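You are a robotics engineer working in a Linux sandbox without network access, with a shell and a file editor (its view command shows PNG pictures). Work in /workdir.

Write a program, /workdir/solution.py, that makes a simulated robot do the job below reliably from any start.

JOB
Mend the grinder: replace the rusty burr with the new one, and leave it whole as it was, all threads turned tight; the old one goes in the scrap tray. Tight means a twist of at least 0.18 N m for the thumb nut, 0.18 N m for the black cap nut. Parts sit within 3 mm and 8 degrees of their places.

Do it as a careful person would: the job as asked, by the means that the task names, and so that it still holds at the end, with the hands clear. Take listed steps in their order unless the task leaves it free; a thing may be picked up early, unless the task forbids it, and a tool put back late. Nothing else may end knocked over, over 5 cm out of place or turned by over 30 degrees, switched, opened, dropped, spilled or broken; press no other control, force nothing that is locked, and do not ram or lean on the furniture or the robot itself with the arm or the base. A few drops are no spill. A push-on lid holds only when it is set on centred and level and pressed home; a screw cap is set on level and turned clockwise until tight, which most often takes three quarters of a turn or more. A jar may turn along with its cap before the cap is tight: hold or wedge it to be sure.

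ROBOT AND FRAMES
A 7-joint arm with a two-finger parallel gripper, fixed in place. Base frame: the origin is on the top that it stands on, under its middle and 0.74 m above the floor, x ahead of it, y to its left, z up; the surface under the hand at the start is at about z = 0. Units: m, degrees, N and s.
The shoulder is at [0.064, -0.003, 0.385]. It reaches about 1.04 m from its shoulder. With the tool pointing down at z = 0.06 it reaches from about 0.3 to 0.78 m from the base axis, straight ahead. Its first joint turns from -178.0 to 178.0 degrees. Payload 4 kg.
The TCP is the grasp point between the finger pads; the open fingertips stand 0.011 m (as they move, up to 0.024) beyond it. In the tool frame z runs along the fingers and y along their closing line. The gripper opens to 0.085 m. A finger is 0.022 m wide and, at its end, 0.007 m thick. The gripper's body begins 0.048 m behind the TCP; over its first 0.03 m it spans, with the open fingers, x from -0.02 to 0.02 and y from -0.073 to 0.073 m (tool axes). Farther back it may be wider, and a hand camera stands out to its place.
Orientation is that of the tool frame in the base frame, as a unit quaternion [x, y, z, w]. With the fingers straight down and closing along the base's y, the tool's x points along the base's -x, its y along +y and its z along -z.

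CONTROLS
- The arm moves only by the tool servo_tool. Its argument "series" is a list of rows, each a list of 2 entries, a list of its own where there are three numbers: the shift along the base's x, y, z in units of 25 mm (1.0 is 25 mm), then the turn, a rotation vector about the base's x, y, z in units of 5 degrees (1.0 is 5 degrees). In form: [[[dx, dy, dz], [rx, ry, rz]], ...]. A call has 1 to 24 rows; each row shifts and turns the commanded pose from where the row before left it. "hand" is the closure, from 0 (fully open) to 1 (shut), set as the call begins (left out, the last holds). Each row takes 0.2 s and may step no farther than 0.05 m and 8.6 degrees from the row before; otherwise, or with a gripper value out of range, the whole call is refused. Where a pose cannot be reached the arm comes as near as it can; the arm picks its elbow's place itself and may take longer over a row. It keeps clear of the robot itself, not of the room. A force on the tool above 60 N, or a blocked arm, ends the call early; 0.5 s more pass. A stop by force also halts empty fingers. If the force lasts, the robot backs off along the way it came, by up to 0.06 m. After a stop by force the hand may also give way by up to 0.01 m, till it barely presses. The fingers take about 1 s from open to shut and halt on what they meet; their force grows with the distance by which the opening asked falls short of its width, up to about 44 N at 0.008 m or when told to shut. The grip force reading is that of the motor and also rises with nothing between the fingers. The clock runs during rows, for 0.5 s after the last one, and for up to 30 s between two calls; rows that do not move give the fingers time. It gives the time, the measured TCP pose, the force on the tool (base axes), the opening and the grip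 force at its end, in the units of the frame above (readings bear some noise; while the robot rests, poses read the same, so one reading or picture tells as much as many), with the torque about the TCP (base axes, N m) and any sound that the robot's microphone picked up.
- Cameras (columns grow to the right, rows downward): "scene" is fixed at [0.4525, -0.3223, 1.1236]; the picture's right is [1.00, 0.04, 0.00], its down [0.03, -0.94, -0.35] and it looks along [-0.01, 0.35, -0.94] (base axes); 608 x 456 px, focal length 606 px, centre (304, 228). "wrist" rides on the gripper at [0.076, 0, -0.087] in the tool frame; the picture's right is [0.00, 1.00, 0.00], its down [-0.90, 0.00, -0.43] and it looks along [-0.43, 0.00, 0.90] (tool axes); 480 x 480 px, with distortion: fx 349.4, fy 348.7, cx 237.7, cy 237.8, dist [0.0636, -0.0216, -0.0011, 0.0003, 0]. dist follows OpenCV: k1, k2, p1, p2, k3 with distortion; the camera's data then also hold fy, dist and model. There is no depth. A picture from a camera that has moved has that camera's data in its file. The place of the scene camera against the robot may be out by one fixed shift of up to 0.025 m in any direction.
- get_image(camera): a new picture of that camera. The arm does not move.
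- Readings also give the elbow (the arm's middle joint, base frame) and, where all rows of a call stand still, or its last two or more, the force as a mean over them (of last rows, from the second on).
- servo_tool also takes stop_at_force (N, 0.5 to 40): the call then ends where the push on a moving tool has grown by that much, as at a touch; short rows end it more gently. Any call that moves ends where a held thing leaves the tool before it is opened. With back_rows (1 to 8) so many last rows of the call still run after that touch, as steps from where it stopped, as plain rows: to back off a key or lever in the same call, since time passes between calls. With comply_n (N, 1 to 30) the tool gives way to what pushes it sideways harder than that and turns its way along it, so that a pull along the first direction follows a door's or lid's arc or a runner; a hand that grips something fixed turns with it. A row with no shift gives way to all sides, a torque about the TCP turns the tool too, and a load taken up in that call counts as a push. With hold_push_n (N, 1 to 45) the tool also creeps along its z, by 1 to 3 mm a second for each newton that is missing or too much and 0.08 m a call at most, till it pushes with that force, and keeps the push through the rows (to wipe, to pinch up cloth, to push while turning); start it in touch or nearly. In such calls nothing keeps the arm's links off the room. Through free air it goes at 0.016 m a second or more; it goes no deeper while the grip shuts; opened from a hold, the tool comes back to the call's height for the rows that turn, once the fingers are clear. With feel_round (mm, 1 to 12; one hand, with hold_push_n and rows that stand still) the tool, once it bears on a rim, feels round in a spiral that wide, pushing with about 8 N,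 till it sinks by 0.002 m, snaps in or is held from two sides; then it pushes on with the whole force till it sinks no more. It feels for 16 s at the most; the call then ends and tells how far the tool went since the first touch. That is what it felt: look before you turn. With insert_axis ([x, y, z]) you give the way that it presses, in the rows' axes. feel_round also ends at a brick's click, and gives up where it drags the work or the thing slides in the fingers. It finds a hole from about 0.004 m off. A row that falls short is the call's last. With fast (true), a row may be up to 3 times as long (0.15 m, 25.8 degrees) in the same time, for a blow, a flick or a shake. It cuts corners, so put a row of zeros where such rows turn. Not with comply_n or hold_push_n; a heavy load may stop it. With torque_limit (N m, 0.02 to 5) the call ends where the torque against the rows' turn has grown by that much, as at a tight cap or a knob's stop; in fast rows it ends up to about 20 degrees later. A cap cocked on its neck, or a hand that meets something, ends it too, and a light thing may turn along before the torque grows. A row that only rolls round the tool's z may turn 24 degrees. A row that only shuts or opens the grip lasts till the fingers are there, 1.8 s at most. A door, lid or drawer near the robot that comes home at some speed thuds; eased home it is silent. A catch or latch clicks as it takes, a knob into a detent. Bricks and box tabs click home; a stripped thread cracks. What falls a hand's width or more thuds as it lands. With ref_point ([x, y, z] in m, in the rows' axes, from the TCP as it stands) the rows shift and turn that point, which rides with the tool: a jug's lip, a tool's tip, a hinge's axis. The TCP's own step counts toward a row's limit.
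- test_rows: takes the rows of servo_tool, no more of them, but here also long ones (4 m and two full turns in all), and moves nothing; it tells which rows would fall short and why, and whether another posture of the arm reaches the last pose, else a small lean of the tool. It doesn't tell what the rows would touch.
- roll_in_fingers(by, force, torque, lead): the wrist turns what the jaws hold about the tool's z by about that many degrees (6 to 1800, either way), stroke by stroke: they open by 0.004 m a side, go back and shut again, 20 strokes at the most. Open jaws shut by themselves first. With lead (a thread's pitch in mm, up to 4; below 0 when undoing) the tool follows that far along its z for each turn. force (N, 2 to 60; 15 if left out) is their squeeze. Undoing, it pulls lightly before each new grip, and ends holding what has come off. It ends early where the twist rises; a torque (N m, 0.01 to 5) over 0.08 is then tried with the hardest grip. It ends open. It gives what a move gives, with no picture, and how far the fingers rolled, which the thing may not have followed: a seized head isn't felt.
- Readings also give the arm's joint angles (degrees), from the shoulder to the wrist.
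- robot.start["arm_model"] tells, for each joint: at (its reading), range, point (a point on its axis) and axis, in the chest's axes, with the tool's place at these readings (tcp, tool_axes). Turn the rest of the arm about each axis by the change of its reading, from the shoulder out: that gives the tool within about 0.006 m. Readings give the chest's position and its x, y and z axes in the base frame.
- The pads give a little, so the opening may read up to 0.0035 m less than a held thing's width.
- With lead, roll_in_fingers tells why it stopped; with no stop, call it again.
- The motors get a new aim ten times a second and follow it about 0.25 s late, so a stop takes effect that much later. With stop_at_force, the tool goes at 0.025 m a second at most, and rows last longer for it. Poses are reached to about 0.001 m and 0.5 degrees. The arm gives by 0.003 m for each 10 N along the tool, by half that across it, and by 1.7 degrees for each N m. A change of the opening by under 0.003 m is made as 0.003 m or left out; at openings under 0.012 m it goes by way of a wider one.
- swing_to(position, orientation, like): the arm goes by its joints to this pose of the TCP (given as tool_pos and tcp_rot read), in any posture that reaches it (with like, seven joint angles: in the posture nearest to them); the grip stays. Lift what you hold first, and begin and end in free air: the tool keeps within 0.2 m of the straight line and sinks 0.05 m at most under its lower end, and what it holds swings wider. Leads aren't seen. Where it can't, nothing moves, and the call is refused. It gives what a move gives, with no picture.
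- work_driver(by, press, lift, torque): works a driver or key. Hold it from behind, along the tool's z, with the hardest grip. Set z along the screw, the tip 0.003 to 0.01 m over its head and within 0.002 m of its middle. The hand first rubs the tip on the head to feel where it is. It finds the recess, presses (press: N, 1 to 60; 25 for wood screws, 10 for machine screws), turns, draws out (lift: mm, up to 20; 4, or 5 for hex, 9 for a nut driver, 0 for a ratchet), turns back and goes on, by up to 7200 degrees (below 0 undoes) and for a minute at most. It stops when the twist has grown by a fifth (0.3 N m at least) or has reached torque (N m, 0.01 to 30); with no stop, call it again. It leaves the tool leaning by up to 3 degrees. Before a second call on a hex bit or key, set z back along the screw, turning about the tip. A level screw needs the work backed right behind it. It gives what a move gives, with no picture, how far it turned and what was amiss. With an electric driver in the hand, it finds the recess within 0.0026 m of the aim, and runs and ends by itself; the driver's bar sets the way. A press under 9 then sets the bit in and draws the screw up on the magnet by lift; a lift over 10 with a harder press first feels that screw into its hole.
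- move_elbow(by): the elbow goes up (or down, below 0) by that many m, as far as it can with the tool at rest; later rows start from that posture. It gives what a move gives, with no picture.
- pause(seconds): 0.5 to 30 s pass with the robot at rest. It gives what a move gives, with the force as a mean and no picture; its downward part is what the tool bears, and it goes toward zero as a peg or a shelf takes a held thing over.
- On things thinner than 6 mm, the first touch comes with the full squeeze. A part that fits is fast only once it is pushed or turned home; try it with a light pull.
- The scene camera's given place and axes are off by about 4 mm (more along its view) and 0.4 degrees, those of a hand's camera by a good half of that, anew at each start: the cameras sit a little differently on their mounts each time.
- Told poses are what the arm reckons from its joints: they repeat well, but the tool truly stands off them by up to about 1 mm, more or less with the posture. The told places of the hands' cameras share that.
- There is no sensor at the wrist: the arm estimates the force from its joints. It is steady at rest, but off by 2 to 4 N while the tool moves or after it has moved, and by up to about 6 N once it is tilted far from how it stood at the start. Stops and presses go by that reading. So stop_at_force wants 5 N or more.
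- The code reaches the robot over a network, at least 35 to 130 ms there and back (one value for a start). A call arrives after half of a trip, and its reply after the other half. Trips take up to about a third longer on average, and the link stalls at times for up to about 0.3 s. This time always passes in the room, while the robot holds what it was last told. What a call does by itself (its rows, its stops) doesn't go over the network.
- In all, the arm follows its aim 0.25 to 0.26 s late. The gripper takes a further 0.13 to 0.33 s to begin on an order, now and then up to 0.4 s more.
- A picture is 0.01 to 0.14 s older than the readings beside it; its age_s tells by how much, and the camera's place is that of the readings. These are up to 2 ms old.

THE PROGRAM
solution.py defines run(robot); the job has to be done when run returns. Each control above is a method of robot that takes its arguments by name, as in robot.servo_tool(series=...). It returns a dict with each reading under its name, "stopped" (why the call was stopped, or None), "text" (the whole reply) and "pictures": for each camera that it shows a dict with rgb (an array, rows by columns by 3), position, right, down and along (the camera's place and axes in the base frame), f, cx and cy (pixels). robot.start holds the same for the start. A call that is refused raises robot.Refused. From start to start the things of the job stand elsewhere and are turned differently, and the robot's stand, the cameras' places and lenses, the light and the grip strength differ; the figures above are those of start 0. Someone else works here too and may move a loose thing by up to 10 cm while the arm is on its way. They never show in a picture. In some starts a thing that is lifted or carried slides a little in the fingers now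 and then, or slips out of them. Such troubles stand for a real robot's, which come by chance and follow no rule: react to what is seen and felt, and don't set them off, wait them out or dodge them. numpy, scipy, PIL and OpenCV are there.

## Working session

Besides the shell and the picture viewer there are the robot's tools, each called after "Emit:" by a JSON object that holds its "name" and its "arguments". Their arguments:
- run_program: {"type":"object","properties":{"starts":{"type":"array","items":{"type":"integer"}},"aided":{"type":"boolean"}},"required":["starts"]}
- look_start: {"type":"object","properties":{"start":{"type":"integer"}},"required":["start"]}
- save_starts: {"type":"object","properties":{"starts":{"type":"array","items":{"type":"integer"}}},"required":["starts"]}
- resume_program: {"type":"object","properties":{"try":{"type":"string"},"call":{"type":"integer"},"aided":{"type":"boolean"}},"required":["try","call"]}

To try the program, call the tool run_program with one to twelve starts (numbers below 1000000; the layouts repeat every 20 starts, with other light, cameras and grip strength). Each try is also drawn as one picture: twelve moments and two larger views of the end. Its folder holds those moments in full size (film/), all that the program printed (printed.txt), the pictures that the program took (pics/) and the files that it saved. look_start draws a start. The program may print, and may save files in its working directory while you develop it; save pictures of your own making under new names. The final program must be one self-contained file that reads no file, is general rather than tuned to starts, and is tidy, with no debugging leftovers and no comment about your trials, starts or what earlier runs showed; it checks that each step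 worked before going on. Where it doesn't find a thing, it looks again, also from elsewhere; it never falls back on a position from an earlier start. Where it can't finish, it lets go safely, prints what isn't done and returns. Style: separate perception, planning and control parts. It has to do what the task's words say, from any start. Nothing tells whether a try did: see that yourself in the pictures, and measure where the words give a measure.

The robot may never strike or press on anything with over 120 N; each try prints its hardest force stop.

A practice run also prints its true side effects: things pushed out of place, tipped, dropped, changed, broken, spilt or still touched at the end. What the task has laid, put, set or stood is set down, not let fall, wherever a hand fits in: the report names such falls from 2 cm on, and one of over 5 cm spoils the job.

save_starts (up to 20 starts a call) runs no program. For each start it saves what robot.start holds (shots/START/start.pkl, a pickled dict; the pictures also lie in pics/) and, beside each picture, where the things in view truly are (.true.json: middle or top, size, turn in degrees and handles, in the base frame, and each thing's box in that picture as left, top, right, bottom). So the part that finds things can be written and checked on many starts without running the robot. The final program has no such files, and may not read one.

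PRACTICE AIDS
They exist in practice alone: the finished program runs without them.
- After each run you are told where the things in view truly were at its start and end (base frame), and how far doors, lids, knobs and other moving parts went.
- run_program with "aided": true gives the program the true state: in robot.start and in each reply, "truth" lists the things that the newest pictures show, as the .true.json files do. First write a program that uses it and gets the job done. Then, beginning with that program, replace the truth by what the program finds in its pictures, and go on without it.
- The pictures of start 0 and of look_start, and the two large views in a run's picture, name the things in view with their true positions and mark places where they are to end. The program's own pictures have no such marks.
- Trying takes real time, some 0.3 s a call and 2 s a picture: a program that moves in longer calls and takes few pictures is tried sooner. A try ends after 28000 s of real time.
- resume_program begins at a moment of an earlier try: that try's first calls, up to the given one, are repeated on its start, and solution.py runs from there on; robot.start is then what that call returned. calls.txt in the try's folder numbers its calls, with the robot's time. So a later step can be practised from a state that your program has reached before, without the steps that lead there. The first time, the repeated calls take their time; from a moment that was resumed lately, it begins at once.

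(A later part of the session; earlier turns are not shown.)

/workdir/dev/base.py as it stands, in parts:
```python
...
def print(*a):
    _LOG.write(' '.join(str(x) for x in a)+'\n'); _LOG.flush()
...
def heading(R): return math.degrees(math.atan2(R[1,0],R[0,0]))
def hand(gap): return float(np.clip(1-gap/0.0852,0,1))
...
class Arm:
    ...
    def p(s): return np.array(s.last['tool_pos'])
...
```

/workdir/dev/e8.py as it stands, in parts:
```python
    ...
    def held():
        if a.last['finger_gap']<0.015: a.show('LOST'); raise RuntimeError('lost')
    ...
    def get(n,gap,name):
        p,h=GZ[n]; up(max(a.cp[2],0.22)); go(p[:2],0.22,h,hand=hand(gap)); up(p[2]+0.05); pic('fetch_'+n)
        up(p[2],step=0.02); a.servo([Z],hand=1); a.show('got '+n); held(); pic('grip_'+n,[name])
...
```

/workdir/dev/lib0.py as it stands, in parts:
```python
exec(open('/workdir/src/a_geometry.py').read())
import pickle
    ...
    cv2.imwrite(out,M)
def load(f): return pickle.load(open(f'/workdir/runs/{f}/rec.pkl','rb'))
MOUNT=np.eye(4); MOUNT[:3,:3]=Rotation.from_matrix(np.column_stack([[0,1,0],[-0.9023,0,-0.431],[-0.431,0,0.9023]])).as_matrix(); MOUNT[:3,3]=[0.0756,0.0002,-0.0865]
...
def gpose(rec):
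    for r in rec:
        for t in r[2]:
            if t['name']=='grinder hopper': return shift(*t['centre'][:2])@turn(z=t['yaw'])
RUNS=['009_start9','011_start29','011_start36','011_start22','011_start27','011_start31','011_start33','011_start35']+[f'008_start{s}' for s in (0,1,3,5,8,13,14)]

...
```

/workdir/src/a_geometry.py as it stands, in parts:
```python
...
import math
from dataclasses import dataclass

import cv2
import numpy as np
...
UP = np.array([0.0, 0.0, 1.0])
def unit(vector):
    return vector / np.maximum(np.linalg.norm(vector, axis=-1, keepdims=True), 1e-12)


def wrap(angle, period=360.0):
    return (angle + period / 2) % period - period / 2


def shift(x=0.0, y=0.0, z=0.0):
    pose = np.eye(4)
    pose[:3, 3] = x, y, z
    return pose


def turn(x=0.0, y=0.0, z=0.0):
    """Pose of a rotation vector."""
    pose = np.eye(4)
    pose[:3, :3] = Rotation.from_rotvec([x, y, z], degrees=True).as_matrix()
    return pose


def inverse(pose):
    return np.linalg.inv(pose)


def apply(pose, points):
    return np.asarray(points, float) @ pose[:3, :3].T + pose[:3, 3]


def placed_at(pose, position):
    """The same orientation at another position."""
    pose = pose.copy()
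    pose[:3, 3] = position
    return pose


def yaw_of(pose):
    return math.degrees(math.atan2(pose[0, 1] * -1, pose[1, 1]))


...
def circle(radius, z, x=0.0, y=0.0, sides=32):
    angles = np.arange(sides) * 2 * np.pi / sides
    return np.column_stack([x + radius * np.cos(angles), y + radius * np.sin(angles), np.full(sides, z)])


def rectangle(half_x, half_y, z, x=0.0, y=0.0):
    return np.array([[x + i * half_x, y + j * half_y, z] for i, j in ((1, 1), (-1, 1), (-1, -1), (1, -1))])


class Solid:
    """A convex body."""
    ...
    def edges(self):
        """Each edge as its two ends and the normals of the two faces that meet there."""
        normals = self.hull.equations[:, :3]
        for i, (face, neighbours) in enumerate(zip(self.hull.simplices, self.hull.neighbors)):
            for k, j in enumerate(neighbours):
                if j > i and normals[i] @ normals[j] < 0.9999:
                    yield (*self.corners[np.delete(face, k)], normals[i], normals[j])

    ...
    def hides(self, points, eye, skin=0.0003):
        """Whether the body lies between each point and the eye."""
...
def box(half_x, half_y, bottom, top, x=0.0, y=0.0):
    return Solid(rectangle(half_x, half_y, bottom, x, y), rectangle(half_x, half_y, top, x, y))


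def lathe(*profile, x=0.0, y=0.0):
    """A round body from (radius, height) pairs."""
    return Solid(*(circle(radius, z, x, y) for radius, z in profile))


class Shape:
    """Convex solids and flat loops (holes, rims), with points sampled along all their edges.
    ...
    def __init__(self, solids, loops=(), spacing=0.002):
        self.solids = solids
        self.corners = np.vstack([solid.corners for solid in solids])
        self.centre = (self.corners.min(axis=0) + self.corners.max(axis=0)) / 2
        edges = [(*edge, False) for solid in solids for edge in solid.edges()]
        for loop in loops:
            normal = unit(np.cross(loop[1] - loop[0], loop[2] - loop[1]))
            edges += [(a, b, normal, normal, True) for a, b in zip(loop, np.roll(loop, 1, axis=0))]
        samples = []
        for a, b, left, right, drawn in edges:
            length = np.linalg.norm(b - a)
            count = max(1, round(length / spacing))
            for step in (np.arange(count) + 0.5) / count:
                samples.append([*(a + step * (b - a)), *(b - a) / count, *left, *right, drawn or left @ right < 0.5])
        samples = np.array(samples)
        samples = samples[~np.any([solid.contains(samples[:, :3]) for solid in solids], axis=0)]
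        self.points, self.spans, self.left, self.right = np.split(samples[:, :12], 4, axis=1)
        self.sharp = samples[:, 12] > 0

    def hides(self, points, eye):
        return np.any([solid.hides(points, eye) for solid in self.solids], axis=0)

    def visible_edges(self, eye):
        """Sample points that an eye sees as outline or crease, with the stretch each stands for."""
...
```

View /workdir/v/a.png

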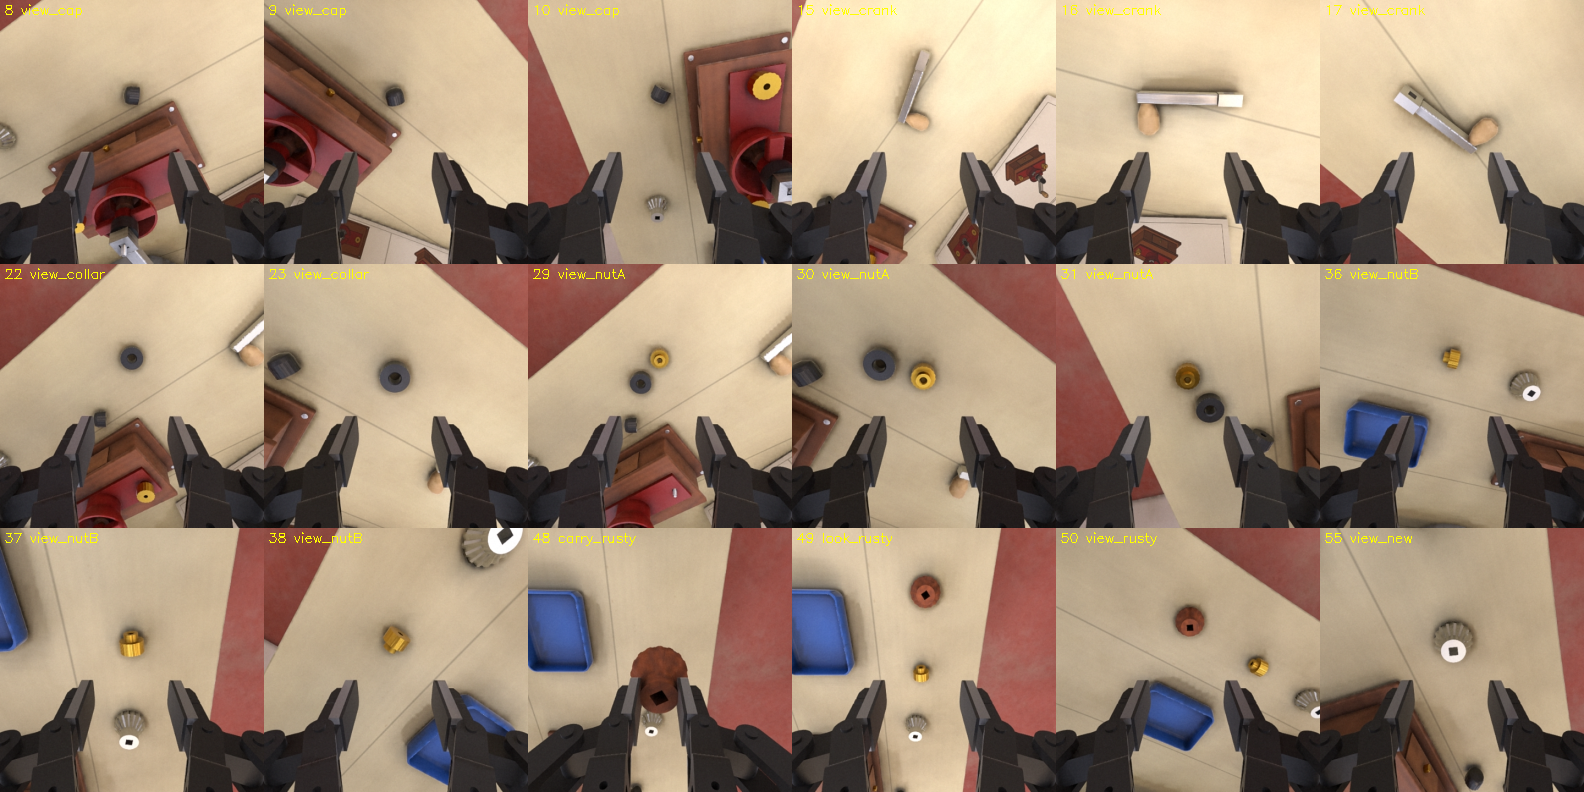

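```bash
cd /workdir && python - <<'E'
s=open('src/a_geometry.py').read()
s=s.replace("return math.degrees(math.atan2(pose[0, 1] * -1, pose[1, 1]))","return math.degrees(math.atan2(-pose[0, 1], pose[1, 1]))")
s=s.replace("from dataclasses import dataclass\n","from dataclasses import dataclass\nfrom functools import lru_cache\n")
open('src/a_geometry.py','w').write(s)
E
cat > src/b_things.py <<'E'


# The hand. Its camera stands out on the tool's +x side, which is called its heading.

ARM_AXIS = np.array([0.06, 0.0])
FULL_GAP = 0.0852
CAMERA_MOUNT = shift(0.0758, 0.0, -0.0865) @ turn(y=-25.53) @ turn(z=90)


def tool_pose(position, heading, pitch=0.0):
    """Fingers down and the camera towards `heading`; a positive pitch lifts the camera."""
    return shift(*position) @ turn(z=heading) @ turn(y=-pitch) @ turn(x=180)


def heading_of(tool):
    return math.degrees(math.atan2(tool[0, 1], -tool[1, 1]))


def bearing_of(point):
    return math.degrees(math.atan2(point[1] - ARM_AXIS[1], point[0] - ARM_AXIS[0]))


def radius_of(point):
    return np.linalg.norm(np.asarray(point)[..., :2] - ARM_AXIS, axis=-1)


def wrist_angle(tool):
    """About where the last joint stands in this pose; it turns 175 degrees either way."""
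    return wrap(heading_of(tool) - bearing_of(tool[:3, 3]))


@lru_cache(maxsize=None)
def finger_shape(gap_mm):
    half = gap_mm / 2000
    tip = 0.0245 - 0.0135 * (2 * half / FULL_GAP) ** 2.6
    solids = []
    for side in (1, -1):
        back = side * (half + 0.009)
        solids += [
            box(0.011, 0.0035, tip - 0.038, tip, y=side * (half + 0.0035)),
            Solid(rectangle(0.008, 0.003, tip - 0.010, y=back), rectangle(0.0135, 0.008, tip - 0.040, y=back)),
            Solid(rectangle(0.015, 0.008, tip - 0.042, y=back), rectangle(0.0195, 0.008, -0.062, y=side * 0.016)),
            Solid(rectangle(0.0135, 0.008, tip - 0.045, y=side * (half + 0.02)),
                  rectangle(0.0135, 0.012, -0.05, y=side * (0.052 + 0.2 * half)))]
    return Shape(solids, spacing=0.005)


def fingers(gap):
    return finger_shape(max(0, round(gap * 1000)))


HAND_BODY = np.vstack([Shape([box(0.02, 0.05, -0.078, -0.048), box(0.035, 0.025, -0.125, -0.075, x=0.066)],
                             spacing=0.01).points]
                      + [circle(0.04 if z > -0.14 else 0.05, z, sides=20) for z in np.arange(-0.08, -0.36, -0.02)])


# The things. Each has its origin under its axis, at its foot; the grinder's x runs through its
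# two studs and its crank points along +y.

STUD_X = 0.085
BOARD_HALF, BOARD_TOP = np.array([0.112, 0.062]), 0.07
STUD_TOP, SPINDLE_TOP = 0.087, 0.166
THREAD_PITCH = 0.001
TRAY_FLOOR = 0.004

GRINDER = Shape([box(0.119, 0.07, 0.0, 0.01), box(0.105, 0.055, 0.01, 0.063), box(*BOARD_HALF, 0.063, BOARD_TOP),
                 box(0.005, 0.009, 0.03, 0.04, y=-0.064),
                 box(0.004, 0.004, BOARD_TOP, 0.156), lathe((0.003, 0.156), (0.003, SPINDLE_TOP))]
                + [lathe((0.003, BOARD_TOP), (0.003, STUD_TOP), x=x) for x in (-STUD_X, STUD_X)], spacing=0.003)


@dataclass(eq=False)
class Kind:
    """What a thing looks like, how it can lie and how it is held."""
    shape: Shape
    colour: str
    symmetry: float             # the turn about its axis after which it looks the same; 0 if round
    grip: float = 0.0           # height of the TCP over its foot when it is held upright
    width: float = 0.0          # between the fingers
    slack: float = 0.016        # how much wider than that the fingers open
    headings: tuple = tuple(range(0, 360, 15))      # of the hand against the thing, the best first
    handle: tuple = (0, 0, 0)   # where it is taken when it has fallen over
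    rolls: tuple = (0,)         # turns about its y that give the ways it can lie


def through_hole(loop, height):
    return [loop + height * UP, loop[::-1]]


BURR_SHAPE = Shape([lathe((0.019, 0.0), (0.0215, 0.004), (0.012, 0.022)), lathe((0.012, 0.022), (0.012, 0.036))],
                   through_hole(rectangle(0.0044, 0.0044, 0.0), 0.036))
NEW_BURR, RUSTY_BURR = (Kind(BURR_SHAPE, colour, 90, grip=0.05, width=0.024, handle=(0, 0, 0.029), rolls=(0, 106, 180))
                        for colour in ('steel', 'rust'))
HOPPER = Kind(Shape([box(0.1, 0.029, 0.0, 0.006), lathe((0.025, 0.006), (0.025, 0.024)),
                     lathe((0.025, 0.024), (0.042, 0.0515)), lathe((0.0133, 0.0515), (0.0133, 0.06))],
                    [circle(0.039, 0.0515), rectangle(0.039, 0.0075, 0.053), circle(0.006, 0.06, sides=16)]
                    + [circle(0.004, 0.006, x=x, sides=12) for x in (-STUD_X, STUD_X)], spacing=0.003),
              'red', 180, grip=0.07, width=0.026, slack=0.008, headings=(0, 180))
THUMB_NUT = Kind(Shape([lathe((0.0075, 0.0), (0.0075, 0.008)), lathe((0.0133, 0.008), (0.0133, 0.022))],
                       through_hole(circle(0.0034, 0.0, sides=12), 0.022)),
                 'yellow', 0, grip=0.034, width=0.026, slack=0.012, handle=(0, 0, 0.015), rolls=(0, 90, 180))
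COLLAR = Kind(Shape([lathe((0.017, 0.0), (0.017, 0.014))], through_hole(circle(0.0076, 0.0, sides=16), 0.014)),
              'black', 0, grip=0.0265, width=0.034, handle=(0, 0, 0.007), rolls=(0, 90))
CRANK = Kind(Shape([box(0.012, 0.012, 0.0, 0.012), box(0.0075, 0.043, 0.0, 0.01, y=0.055),
                    lathe((0.0065, 0.01), (0.012, 0.0255), (0.012, 0.0405), (0.0058, 0.048), y=0.088)],
                   through_hole(rectangle(0.0045, 0.0045, 0.0), 0.012)),
             'steel', 360, grip=0.026, width=0.024, headings=(-90, 90), handle=(0, 0.088, 0.033), rolls=(0, 84, -84))
CAP_NUT = Kind(Shape([lathe((0.013, 0.0), (0.013, 0.015), (0.0113, 0.0193), (0.0065, 0.0214), (0.001, 0.022))],
                     [circle(0.0034, 0.0, sides=12)[::-1]]),
               'black', 0, grip=0.028, width=0.026, slack=0.012, handle=(0, 0, 0.01), rolls=(0, 90, 180))
TRAY = Kind(Shape([box(0.065, 0.05, 0.0, TRAY_FLOOR)]
                  + [box(0.0015, 0.05, 0.0, 0.03, x=x) for x in (-0.0635, 0.0635)]
                  + [box(0.065, 0.0015, 0.0, 0.03, y=y) for y in (-0.0485, 0.0485)], spacing=0.004), 'blue', 180)


@dataclass(eq=False)
class Thing:
    name: str
    kind: Kind
    seat: np.ndarray = None     # its place in the grinder's frame
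    threaded: bool = False
    pose: np.ndarray = None     # where it stands; None while it is held or not known


def grinder_parts():
    """The parts of the whole grinder, in the order in which they come off."""
    return [Thing('cap nut', CAP_NUT, shift(z=0.156), threaded=True),
            Thing('crank', CRANK, shift(z=0.144)),
            Thing('collar', COLLAR, shift(z=0.13)),
            Thing('left thumb nut', THUMB_NUT, shift(-STUD_X, 0.0, 0.076), threaded=True),
            Thing('right thumb nut', THUMB_NUT, shift(STUD_X, 0.0, 0.076), threaded=True),
            Thing('hopper', HOPPER, shift(z=BOARD_TOP)),
            Thing('rusty burr', RUSTY_BURR, shift(z=BOARD_TOP))]


def resting(shape, pose, level):
    """The pose raised or lowered till the shape stands on this level."""
    return shift(z=level - apply(pose, shape.corners)[:, 2].min()) @ pose
E
cat > src/c_perception.py <<'E'


# ======================================================================================
# Perception
# ======================================================================================

class View:
    """A picture with its camera. `gap` is the finger gap if the hand's camera took it."""

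    def __init__(self, picture, tint=None, gap=None):
        rgb = picture['rgb'].astype(np.float32)
        self.size = np.array(rgb.shape[1::-1])
        self.focal = np.array([picture['f'], picture.get('fy', picture['f'])])
        self.middle = np.array([picture['cx'], picture['cy']])
        self.distortion = np.array(picture.get('dist', np.zeros(5)), float)
        axes = np.column_stack([picture['right'], picture['down'], picture['along']])
        self.pose = shift(*picture['position']) @ turn(*Rotation.from_matrix(axes).as_rotvec(degrees=True))
        self.light = cv2.GaussianBlur((rgb / 255) ** 2.2, (0, 0), 0.7)
        self.tool, self.hand = None, []
        if gap is not None:
            self.tool = self.pose @ inverse(CAMERA_MOUNT)
            self.hand = [(fingers(gap), self.tool)]
        self.hand_mask = self.silhouette(self.hand, grow=8)
        self._measure_colours(rgb, tint)

    def _measure_colours(self, rgb, tint):
        """Log colour ratios and brightness against the table, which cancels cast and exposure."""
        logs = np.log(cv2.GaussianBlur(rgb, (0, 0), 1.0) + 8)
        chroma, bright = logs[..., [0, 2]] - logs[..., [1]], logs.max(axis=2)
        if tint is None:
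            tint = np.median(chroma[bright > np.percentile(bright, 60)], axis=0)
        plain = np.zeros(bright.shape, bool)
        for tolerance in (0.1, 0.05, 0.03):
            alike = (np.linalg.norm(chroma - tint, axis=2) < tolerance) & (bright > np.median(bright) - 0.3)
            if alike.mean() > 0.05:
                plain, tint = alike, np.median(chroma[alike], axis=0)
        self.tint = tint
        self.red, self.blue = np.moveaxis(chroma - tint, 2, 0)
        self.bright = bright - (np.median(bright[plain]) if plain.any() else np.percentile(bright, 90))

    def mask(self, colour):
        """Pixels of that colour, without the hand."""
        red, blue, bright = self.red, self.blue, self.bright
        if colour == 'table':
            found = (np.hypot(red, blue) < 0.06) & (bright > -0.5)
        elif colour == 'yellow':
            found = (blue < -0.35) & (red < 0.4)
        elif colour == 'red':
            found = (red > 0.42) & (blue > 0.0)
        elif colour == 'rust':
            found = (red > 0.2) & (red - blue > 0.25) & (blue > -0.35)
        elif colour == 'blue':
            found = (blue > 0.45) & (red < -0.15)
        elif colour == 'black':
            found = (bright < -0.55) & (red < 0.12) & (blue > 0.04) & (blue < 0.5)
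        else:
            # Steel mirrors the table, so it also shows by its flutes and edges; the crank's knob is tan.
            busy = np.abs(bright - cv2.medianBlur(bright.astype(np.float32), 5)) > 0.035
            rough = cv2.morphologyEx(bright.astype(np.float32), cv2.MORPH_GRADIENT, disc(2)) > 0.16
            found = (busy | rough | (np.hypot(red, blue) > 0.06)) & (red < 0.2) & (np.abs(blue - 0.1) < 0.35)
            found = cv2.morphologyEx(found.astype(np.uint8), cv2.MORPH_OPEN, disc(2))
            found = ndimage.binary_fill_holes(cv2.morphologyEx(found, cv2.MORPH_CLOSE, disc(3)))
            found = cv2.morphologyEx(found.astype(np.uint8), cv2.MORPH_OPEN, disc(4)) > 0
        return found & ~self.hand_mask

    def pixels(self, points):
        """Pixels of points in the camera's frame."""
        x, y = (points[:, :2] / np.maximum(points[:, 2:], 0.005)).T
        k1, k2, p1, p2, k3 = self.distortion
        r = np.minimum(x * x + y * y, 1.5)
        gain = 1 + r * (k1 + r * (k2 + r * k3))
        bent = [x * gain + 2 * p1 * x * y + p2 * (r + 2 * x * x), y * gain + p1 * (r + 2 * y * y) + 2 * p2 * x * y]
        return np.column_stack(bent) * self.focal + self.middle

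    def project(self, points):
        return self.pixels(apply(inverse(self.pose), points))

    def lookup(self, mask, points):
        """The mask's value at each point; False outside the picture."""
        pixels = np.round(self.project(points)).astype(int)
        inside = ((pixels >= 0) & (pixels < self.size)).all(axis=1)
        pixels[~inside] = 0
        return inside & mask[pixels[:, 1], pixels[:, 0]]

    def on_level(self, pixel, level):
        """The point at that height which a pixel shows."""
        ideal = cv2.undistortPoints(((pixel - self.middle) / self.focal).reshape(1, 1, 2), np.eye(3), self.distortion)
        ray = self.pose[:3, :3] @ np.append(ideal, 1.0)
        return self.pose[:3, 3] + ray * (level - self.pose[2, 3]) / min(ray[2], -1e-3)

    def silhouette(self, bodies, grow=0):
        mask = np.zeros(self.size[::-1], np.uint8)
        for shape, pose in bodies:
            to_camera = inverse(self.pose) @ pose
            for solid in shape.solids:
                corners = apply(to_camera, solid.corners)
                if corners[:, 2].min() > 0.0:
                    outline = cv2.convexHull(np.round(self.pixels(corners).clip(-4000, 4000) * 4).astype(np.int32))
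                    cv2.fillConvexPoly(mask, outline, 1, shift=2)
        return (cv2.dilate(mask, disc(grow)) if grow else mask) > 0

    def match_edges(self, shape, to_camera, reach, scenery):
        """Look up to `reach` pixels to either side of the shape's visible edges for edges in the picture."""
        points, spans = shape.visible_edges(inverse(to_camera)[:3, 3])
        seen = apply(to_camera, points)
        pixels = self.pixels(seen)
        keep = (seen[:, 2] > 0.02) & ((pixels > reach + 3) & (pixels < self.size - reach - 4)).all(axis=1)
        for other, pose in self.hand + scenery:
            to_other = inverse(pose) @ self.pose
            keep[keep] = ~other.hides(apply(to_other, seen[keep]), to_other[:3, 3])
        points, pixels = points[keep], pixels[keep]
        along = self.pixels(apply(to_camera, points + spans[keep])) - pixels
        normals = unit(along)[:, ::-1] * [1, -1]
        offsets, weights = self._nearest_edges(pixels, normals, reach) if keep.any() else (np.zeros(0), np.zeros(0))
        return Edges(points, pixels + offsets[:, None] * normals, normals, weights, np.linalg.norm(along, axis=1))

    def _nearest_edges(self, pixels, normals, reach):
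        steps = np.arange(-reach - 1, reach + 1.01, 0.5)
        grid = (pixels[:, None] + steps[:, None] * normals[:, None]).astype(np.float32)
        profile = cv2.remap(self.light, grid[..., 0], grid[..., 1], cv2.INTER_LINEAR)
        slope = np.linalg.norm(profile[:, 2:] - profile[:, :-2], axis=2)
        before, here, after = slope[:, :-2], slope[:, 1:-1], slope[:, 2:]
        grey = (profile[:, 2:-2].mean(axis=2) + 1e-4) ** (1 / 2.2)
        contrast = here / (2.2 * grey ** 1.2 * (grey + 0.12))
        strength = contrast ** 2 / (contrast ** 2 + 0.08 ** 2) * ((here >= before) & (here > after))
        steps = steps[2:-2]
        best = np.arange(len(pixels)), (strength * np.exp(-0.5 * (steps / reach) ** 2)).argmax(axis=1)
        peak = (before - after)[best] / np.minimum((before - 2 * here + after)[best], -1e-9)
        return steps[best[1]] + 0.25 * peak.clip(-1, 1), strength[best]


@dataclass
class Edges:
    """Points of a shape, the picture's edges found for them, and how clear and how long those are."""
    points: np.ndarray
    pixels: np.ndarray
    normals: np.ndarray
    weights: np.ndarray
    lengths: np.ndarray


@dataclass
class Match:
    pose: np.ndarray
    score: float


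def disc(radius):
    return cv2.getStructuringElement(cv2.MORPH_ELLIPSE, (2 * radius + 1, 2 * radius + 1))


def nudge(change):
    """Pose of three shifts and three turns."""
    return shift(*change[:3]) @ turn(*change[3:6])


def fit_edges(shape, views, to_camera, spread, reaches, scenery=()):
    """Find the numbers x, expected within `spread` of zero, that lay the shape on the pictures' edges.

    `to_camera(x, view)` is the shape's pose in a camera. Returns x and the share of the
    shape's visible edges that the pictures then confirm.
    """
    spread = np.array(spread, float)
    x, score = np.zeros(len(spread)), 0.0
    for reach in reaches:
        found = [view.match_edges(shape, to_camera(x * spread, view), reach, list(scenery)) for view in views]

        def misses(at):
            return np.concatenate([((view.pixels(apply(to_camera(at * spread, view), edges.points)) - edges.pixels)
                                    * edges.normals).sum(axis=1) for view, edges in zip(views, found)])

        evidence = np.concatenate([edges.weights * edges.lengths for edges in found])
        miss, step = misses(x), np.zeros(len(x))
        slopes = np.column_stack([(misses(x + 1e-3 * axis) - miss) / 1e-3 for axis in np.eye(len(x))])
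        for scale in (reach, reach / 2, reach / 4):
            weights = evidence / 2.5 / (1 + ((miss + slopes @ step) / scale) ** 2)
            step = -np.linalg.solve(slopes.T @ (weights[:, None] * slopes) + np.eye(len(x)),
                                    slopes.T @ (weights * miss) + x)
        x = x + step
        confirmed = evidence @ np.exp(-0.5 * ((miss + slopes @ step) / 0.8) ** 2)
        score = confirmed / (sum(edges.lengths.sum() for edges in found) + 30)
    return x * spread, float(score)


def fit_pose(kind, views, pose, spread, scenery=(), axes=np.eye(4), reaches=(6, 4, 3, 2, 2)):
    """Refine a pose; `spread` is how far it may be off along and about `axes`, laid through its middle."""
    frame = placed_at(axes, apply(pose, kind.shape.centre))
    rest = inverse(frame) @ pose
    change, score = fit_edges(kind.shape, views, lambda x, view: inverse(view.pose) @ frame @ nudge(x) @ rest,
                              spread, reaches, scenery)
    return Match(frame @ nudge(change) @ rest, score)


def blobs(mask):
    """Each connected patch of a mask, with its area and middle."""
    count, labels, stats, middles = cv2.connectedComponentsWithStats(mask.astype(np.uint8))
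    return [(labels == i, stats[i, cv2.CC_STAT_AREA], middles[i])
            for i in range(1, count) if stats[i, cv2.CC_STAT_AREA] >= 20]


def spot_grinder(view):
    """Rough pose of the grinder, front and back unknown: two yellow nuts with the red hopper between."""
    nuts = [view.on_level(middle, 0.094) for _, _, middle in blobs(view.mask('yellow'))]
    red = view.mask('red')
    plate = np.vstack([circle(0.015, 0.076, x=x) for x in (-0.056, 0.056)] + [circle(0.036, 0.115)])
    best = Match(None, 0.25)
    for i, one in enumerate(nuts):
        for other in nuts[:i]:
            x, y, _ = (one + other) / 2
            misfit = abs(np.linalg.norm(one - other) / (2 * STUD_X) - 1)
            if misfit < 0.12 and 0.2 < radius_of([x, y]) < 0.9:
                pose = shift(x, y) @ turn(z=math.degrees(math.atan2(*(one - other)[1::-1])))
                score = view.lookup(red, apply(pose, plate)).mean() - misfit
                best = max(best, Match(pose, score), key=lambda match: match.score)
    return best.pose


def measure_grinder(views, rough, parts):
    """Fit the whole grinder and the mounting error of the hand's camera to pictures from several sides."""
    solids = GRINDER.solids + [Solid(apply(part.seat, solid.corners))
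                               for part in parts for solid in part.kind.shape.solids]
    whole = Shape(solids, [apply(part.seat, loop) for part in parts for loop in part.kind.shape.loops], spacing=0.003)
    spread = [0.005, 0.005, 0.001, 0, 0, 2] + [0.003, 0.003, 0.003, 0.3, 0.3, 0.3]
    fits = []
    for start in (rough, rough @ turn(z=180)):
        x, score = fit_edges(whole, views, lambda x, view: inverse(view.pose @ nudge(x[6:])) @ start @ nudge(x),
                             spread, (10, 8, 6, 4, 3, 2, 2))
        fits.append((Match(start @ nudge(x), score), nudge(x[6:])))
    return max(fits, key=lambda fit: fit[0].score)


class Finder:
    """Looks for one kind of thing among the bodies whose places are known."""

    def __init__(self, kind, grinder, scenery):
        self.kind, self.grinder, self.scenery = kind, grinder, scenery

    def sightings(self, view):
        """For each patch of the right colour and size, the poses that would give it, the likeliest first."""
        clutter = view.silhouette(self.scenery, grow=3)
        mask = view.mask(self.kind.colour)
        if self.kind.colour in ('steel', 'rust', 'black'):
            mask = self._without_known(view, mask)
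        mask = cv2.morphologyEx(mask.astype(np.uint8), cv2.MORPH_OPEN, disc(1)) > 0
        found = [self._explain(view, patch, area, middle, clutter | view.hand_mask)
                 for patch, area, middle in blobs(mask)]
        return sorted(filter(None, found), key=lambda matches: -matches[0].score)

    def _without_known(self, view, mask):
        wood = [(shape, pose) for shape, pose in self.scenery if shape is not GRINDER or self.kind.colour == 'rust']
        return mask & ~view.silhouette(wood, grow=3)

    def _levels(self, view, pixel):
        """Heights of the surfaces that a thing seen at this pixel may be standing on."""
        def local(level):
            return apply(inverse(self.grinder), view.on_level(pixel, level + self.kind.shape.centre[2]))[:2]

        levels = [] if (np.abs(local(0.0)) < BOARD_HALF).all() else [0.0]
        levels += [level for level in (BOARD_TOP, 0.076, 0.085) if (np.abs(local(level)) < BOARD_HALF).all()]
        reach = 0.02 + np.linalg.norm(self.kind.shape.centre[:2])
        return levels + [level for level in (0.1, 0.115, 0.13, 0.144, 0.156, 0.165)
                         if np.linalg.norm(local(level)) < reach]

    def _explain(self, view, patch, area, middle, hidden):
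        shape, matches = self.kind.shape, []
        step = 6 if np.ptp(shape.corners, axis=0).max() > 0.1 else 22.5
        for level in self._levels(view, middle):
            for roll in self.kind.rolls:
                period = 360 if roll % 180 else self.kind.symmetry
                tries = []
                for yaw in np.arange(0, max(period, 1), step):
                    pose = resting(shape, turn(z=yaw) @ turn(y=roll), level)
                    match = self._lay_over(view, pose, patch, area, middle, hidden)
                    if match is None:
                        break
                    tries.append(match)
                matches += sorted(tries, key=lambda match: -match.score)[:2 if step < 10 else 4]
        return sorted((match for match in matches if match.score > 0.35), key=lambda match: -match.score)

    def _lay_over(self, view, pose, patch, area, middle, hidden):
        """Slide the pose under a patch and score the overlap; None if their sizes differ too much."""
        centre = apply(pose, self.kind.shape.centre)
        target = view.on_level(middle, centre[2])
        pose = shift(*(target - centre)) @ pose
        for last in (False, True):
            outline = view.silhouette([(self.kind.shape, pose)]) & (patch | ~hidden)
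            moments = cv2.moments(outline.astype(np.uint8), True)
            if not 0.25 * area < moments['m00'] < 4 * area:
                return None
            if last:
                shared = np.count_nonzero(outline & patch)
                return Match(pose, shared / (area + moments['m00'] - shared))
            drawn = np.array([moments['m10'], moments['m01']]) / moments['m00']
            pose = shift(*(target - view.on_level(drawn, centre[2]))) @ pose

    def best_of(self, views, poses):
        """The pose that the edges confirm best; it stays as it lies unless a crooked one is clearly better."""
        lying = max((self.refine(views, pose, (0.004, 0.004, 0.0005, 1, 1, 15)) for pose in poses),
                    key=lambda match: match.score)
        crooked = self.refine(views, lying.pose, (0.004, 0.004, 0.004, 10, 10, 10))
        return crooked if crooked.score > lying.score + 0.06 else lying

    def refine(self, views, pose, spread):
        match = fit_pose(self.kind, views, pose, spread, self.scenery)
        return Match(match.pose, match.score * min(1.0, self.colour_share(views, match.pose) / 0.6))

    def colour_share(self, views, pose):
        """How much of the thing's visible outline has its colour."""
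        inside = coloured = 0
        for view in views:
            outline = view.silhouette([(self.kind.shape, pose)]) & ~view.hand_mask
            mask = view.mask(self.kind.colour)
            inside += np.count_nonzero(outline)
            coloured += np.count_nonzero(outline & mask)
        return coloured / (inside + 1)
E
python - <<'E'
s=open('/workdir/src/a_geometry.py').read()
s=s.replace("        self.solids = solids\n","        self.solids, self.loops = solids, loops\n")
open('/workdir/src/a_geometry.py','w').write(s)
E
cat > dev/lib.py <<'E'
import glob,pickle,time,sys,json
for _f in sorted(glob.glob('/workdir/src/*.py')): exec(compile(open(_f).read(),_f,'exec'))
np.set_printoptions(precision=2,suppress=True,linewidth=170)
def load(f): return pickle.load(open(f'/workdir/runs/{f}/rec.pkl','rb'))
RUNS=['009_start9','011_start29','011_start36','011_start22','011_start27','011_start31','011_start33','011_start35']+[f'008_start{s}' for s in (0,1,3,5,8,13,14)]
def gpose(rec):
    for r in rec:
        for t in r[2]:
            if t['name']=='grinder hopper': return shift(*t['centre'][:2])@turn(z=t['yaw'])
def draw(im,view,shape,pose,sc,org,col=(0,255,0)):
    pts,sp=shape.visible_edges(apply(inverse(pose),view.pose[:3,3]))
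    for q in view.project(apply(pose,pts)):
        u=((q+0.5-org)*sc-0.5)
        if np.all(np.abs(u)<1e4): cv2.circle(im,(int(round(u[0])),int(round(u[1]))),1,col,-1)
def crop(rgb,centre,half,sc):
    org=np.round(np.array(centre)-half).astype(int)
    M=np.array([[sc,0,(0.5-org[0])*sc-0.5],[0,sc,(0.5-org[1])*sc-0.5]],float)
    return cv2.warpAffine(np.ascontiguousarray(rgb[:,:,::-1]),M,(int(round(2*half*sc)),)*2,flags=cv2.INTER_CUBIC),org
def sheet(ims,cols,out):
    h=max(i.shape[0] for i in ims); w=max(i.shape[1] for i in ims); rows=(len(ims)+cols-1)//cols
    M=np.zeros((rows*h,cols*w,3),np.uint8)
    for k,i in enumerate(ims): M[k//cols*h:k//cols*h+i.shape[0],k%cols*w:k%cols*w+i.shape[1]]=i
    cv2.imwrite(out,M)
def label(im,t,y=14): cv2.putText(im,t,(3,y),0,0.42,(0,0,0),3); cv2.putText(im,t,(3,y),0,0.42,(0,255,255),1); return im
def painted(rgb,v):
    im=np.zeros_like(rgb)+40
    for c,col in dict(table=(150,150,150),steel=(255,255,255),rust=(0,90,160),red=(0,0,255),yellow=(0,255,255),blue=(255,0,0),black=(0,160,0)).items(): im[v.mask(c)]=col
    return im
E
cat > dev/t8.py <<'E'
exec(open('/workdir/dev/lib.py').read())
print(CAMERA_MOUNT)
ims=[]
for s in range(20):
    st=pickle.load(open(f'shots/{s}/start.pkl','rb')); p=st['pictures']['scene']; v=View(p)
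    T={t['name']:t for t in json.load(open(f'shots/{s}/pics/000_scene.true.json'))['things']}
    g=spot_grinder(v); t=T['grinder hopper']
    print(s,v.tint,None if g is None else ((g[:2,3]-t['centre'][:2])*1e3,round(wrap(yaw_of(g)-t['yaw'],180),1)))
    ims.append(label(cv2.resize(painted(p['rgb'],v),None,fx=0.55,fy=0.55,interpolation=cv2.INTER_AREA),str(s)))
sheet(ims,5,'v/a.png')
E
python dev/t8.py
```

```text
[[ 0.   -0.9  -0.43  0.08]
 [ 1.    0.    0.    0.  ]
 [ 0.   -0.43  0.9  -0.09]
 [ 0.    0.    0.    1.  ]]
0 [ 0.1  -0.22] (array([6.66, 2.87]), 0.3)
1 [ 0.08 -0.17] (array([-0.93, -0.89]), 0.1)
2 [ 0.09 -0.22] (array([-1.11, -0.35]), -0.2)
3 [ 0.07 -0.21] (array([3.84, 0.94]), -0.1)
4 [ 0.03 -0.17] (array([ 6.6 , -1.77]), 0.0)
5 [ 0.02 -0.18] (array([9.3 , 4.19]), -0.3)
6 [ 0.1  -0.21] (array([-6.82,  5.88]), -0.2)
7 [ 0.06 -0.17] (array([-0.3 , 23.11]), 0.2)
8 [ 0.14 -0.08] (array([-21.78,   2.76]), 0.4)
9 [ 0.11 -0.06] (array([ -7.79, -10.33]), 0.3)
10 [ 0.07 -0.19] (array([-6.19,  2.9 ]), 0.7)
11 [ 0.07 -0.16] (array([17.92, -2.05]), 0.2)
12 [ 0.04 -0.18] (array([ 14.44, -16.51]), 0.1)
13 [ 0.09 -0.24] (array([-7.7 ,  7.38]), 0.3)
14 [ 0.09 -0.2 ] (array([-10.83,  -3.34]), 0.3)
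15 [ 0.08 -0.21] (array([ -8.5 , -22.78]), -0.4)
16 [ 0.09 -0.04] (array([ 6.47, -1.8 ]), 0.2)
17 [ 0.09 -0.23] (array([-17.77,  -0.75]), 0.4)
18 [ 0.05 -0.16] (array([  8.71, -11.56]), -0.2)
19 [ 0.09 -0.2 ] (array([2.22, 1.45]), -0.2)
```

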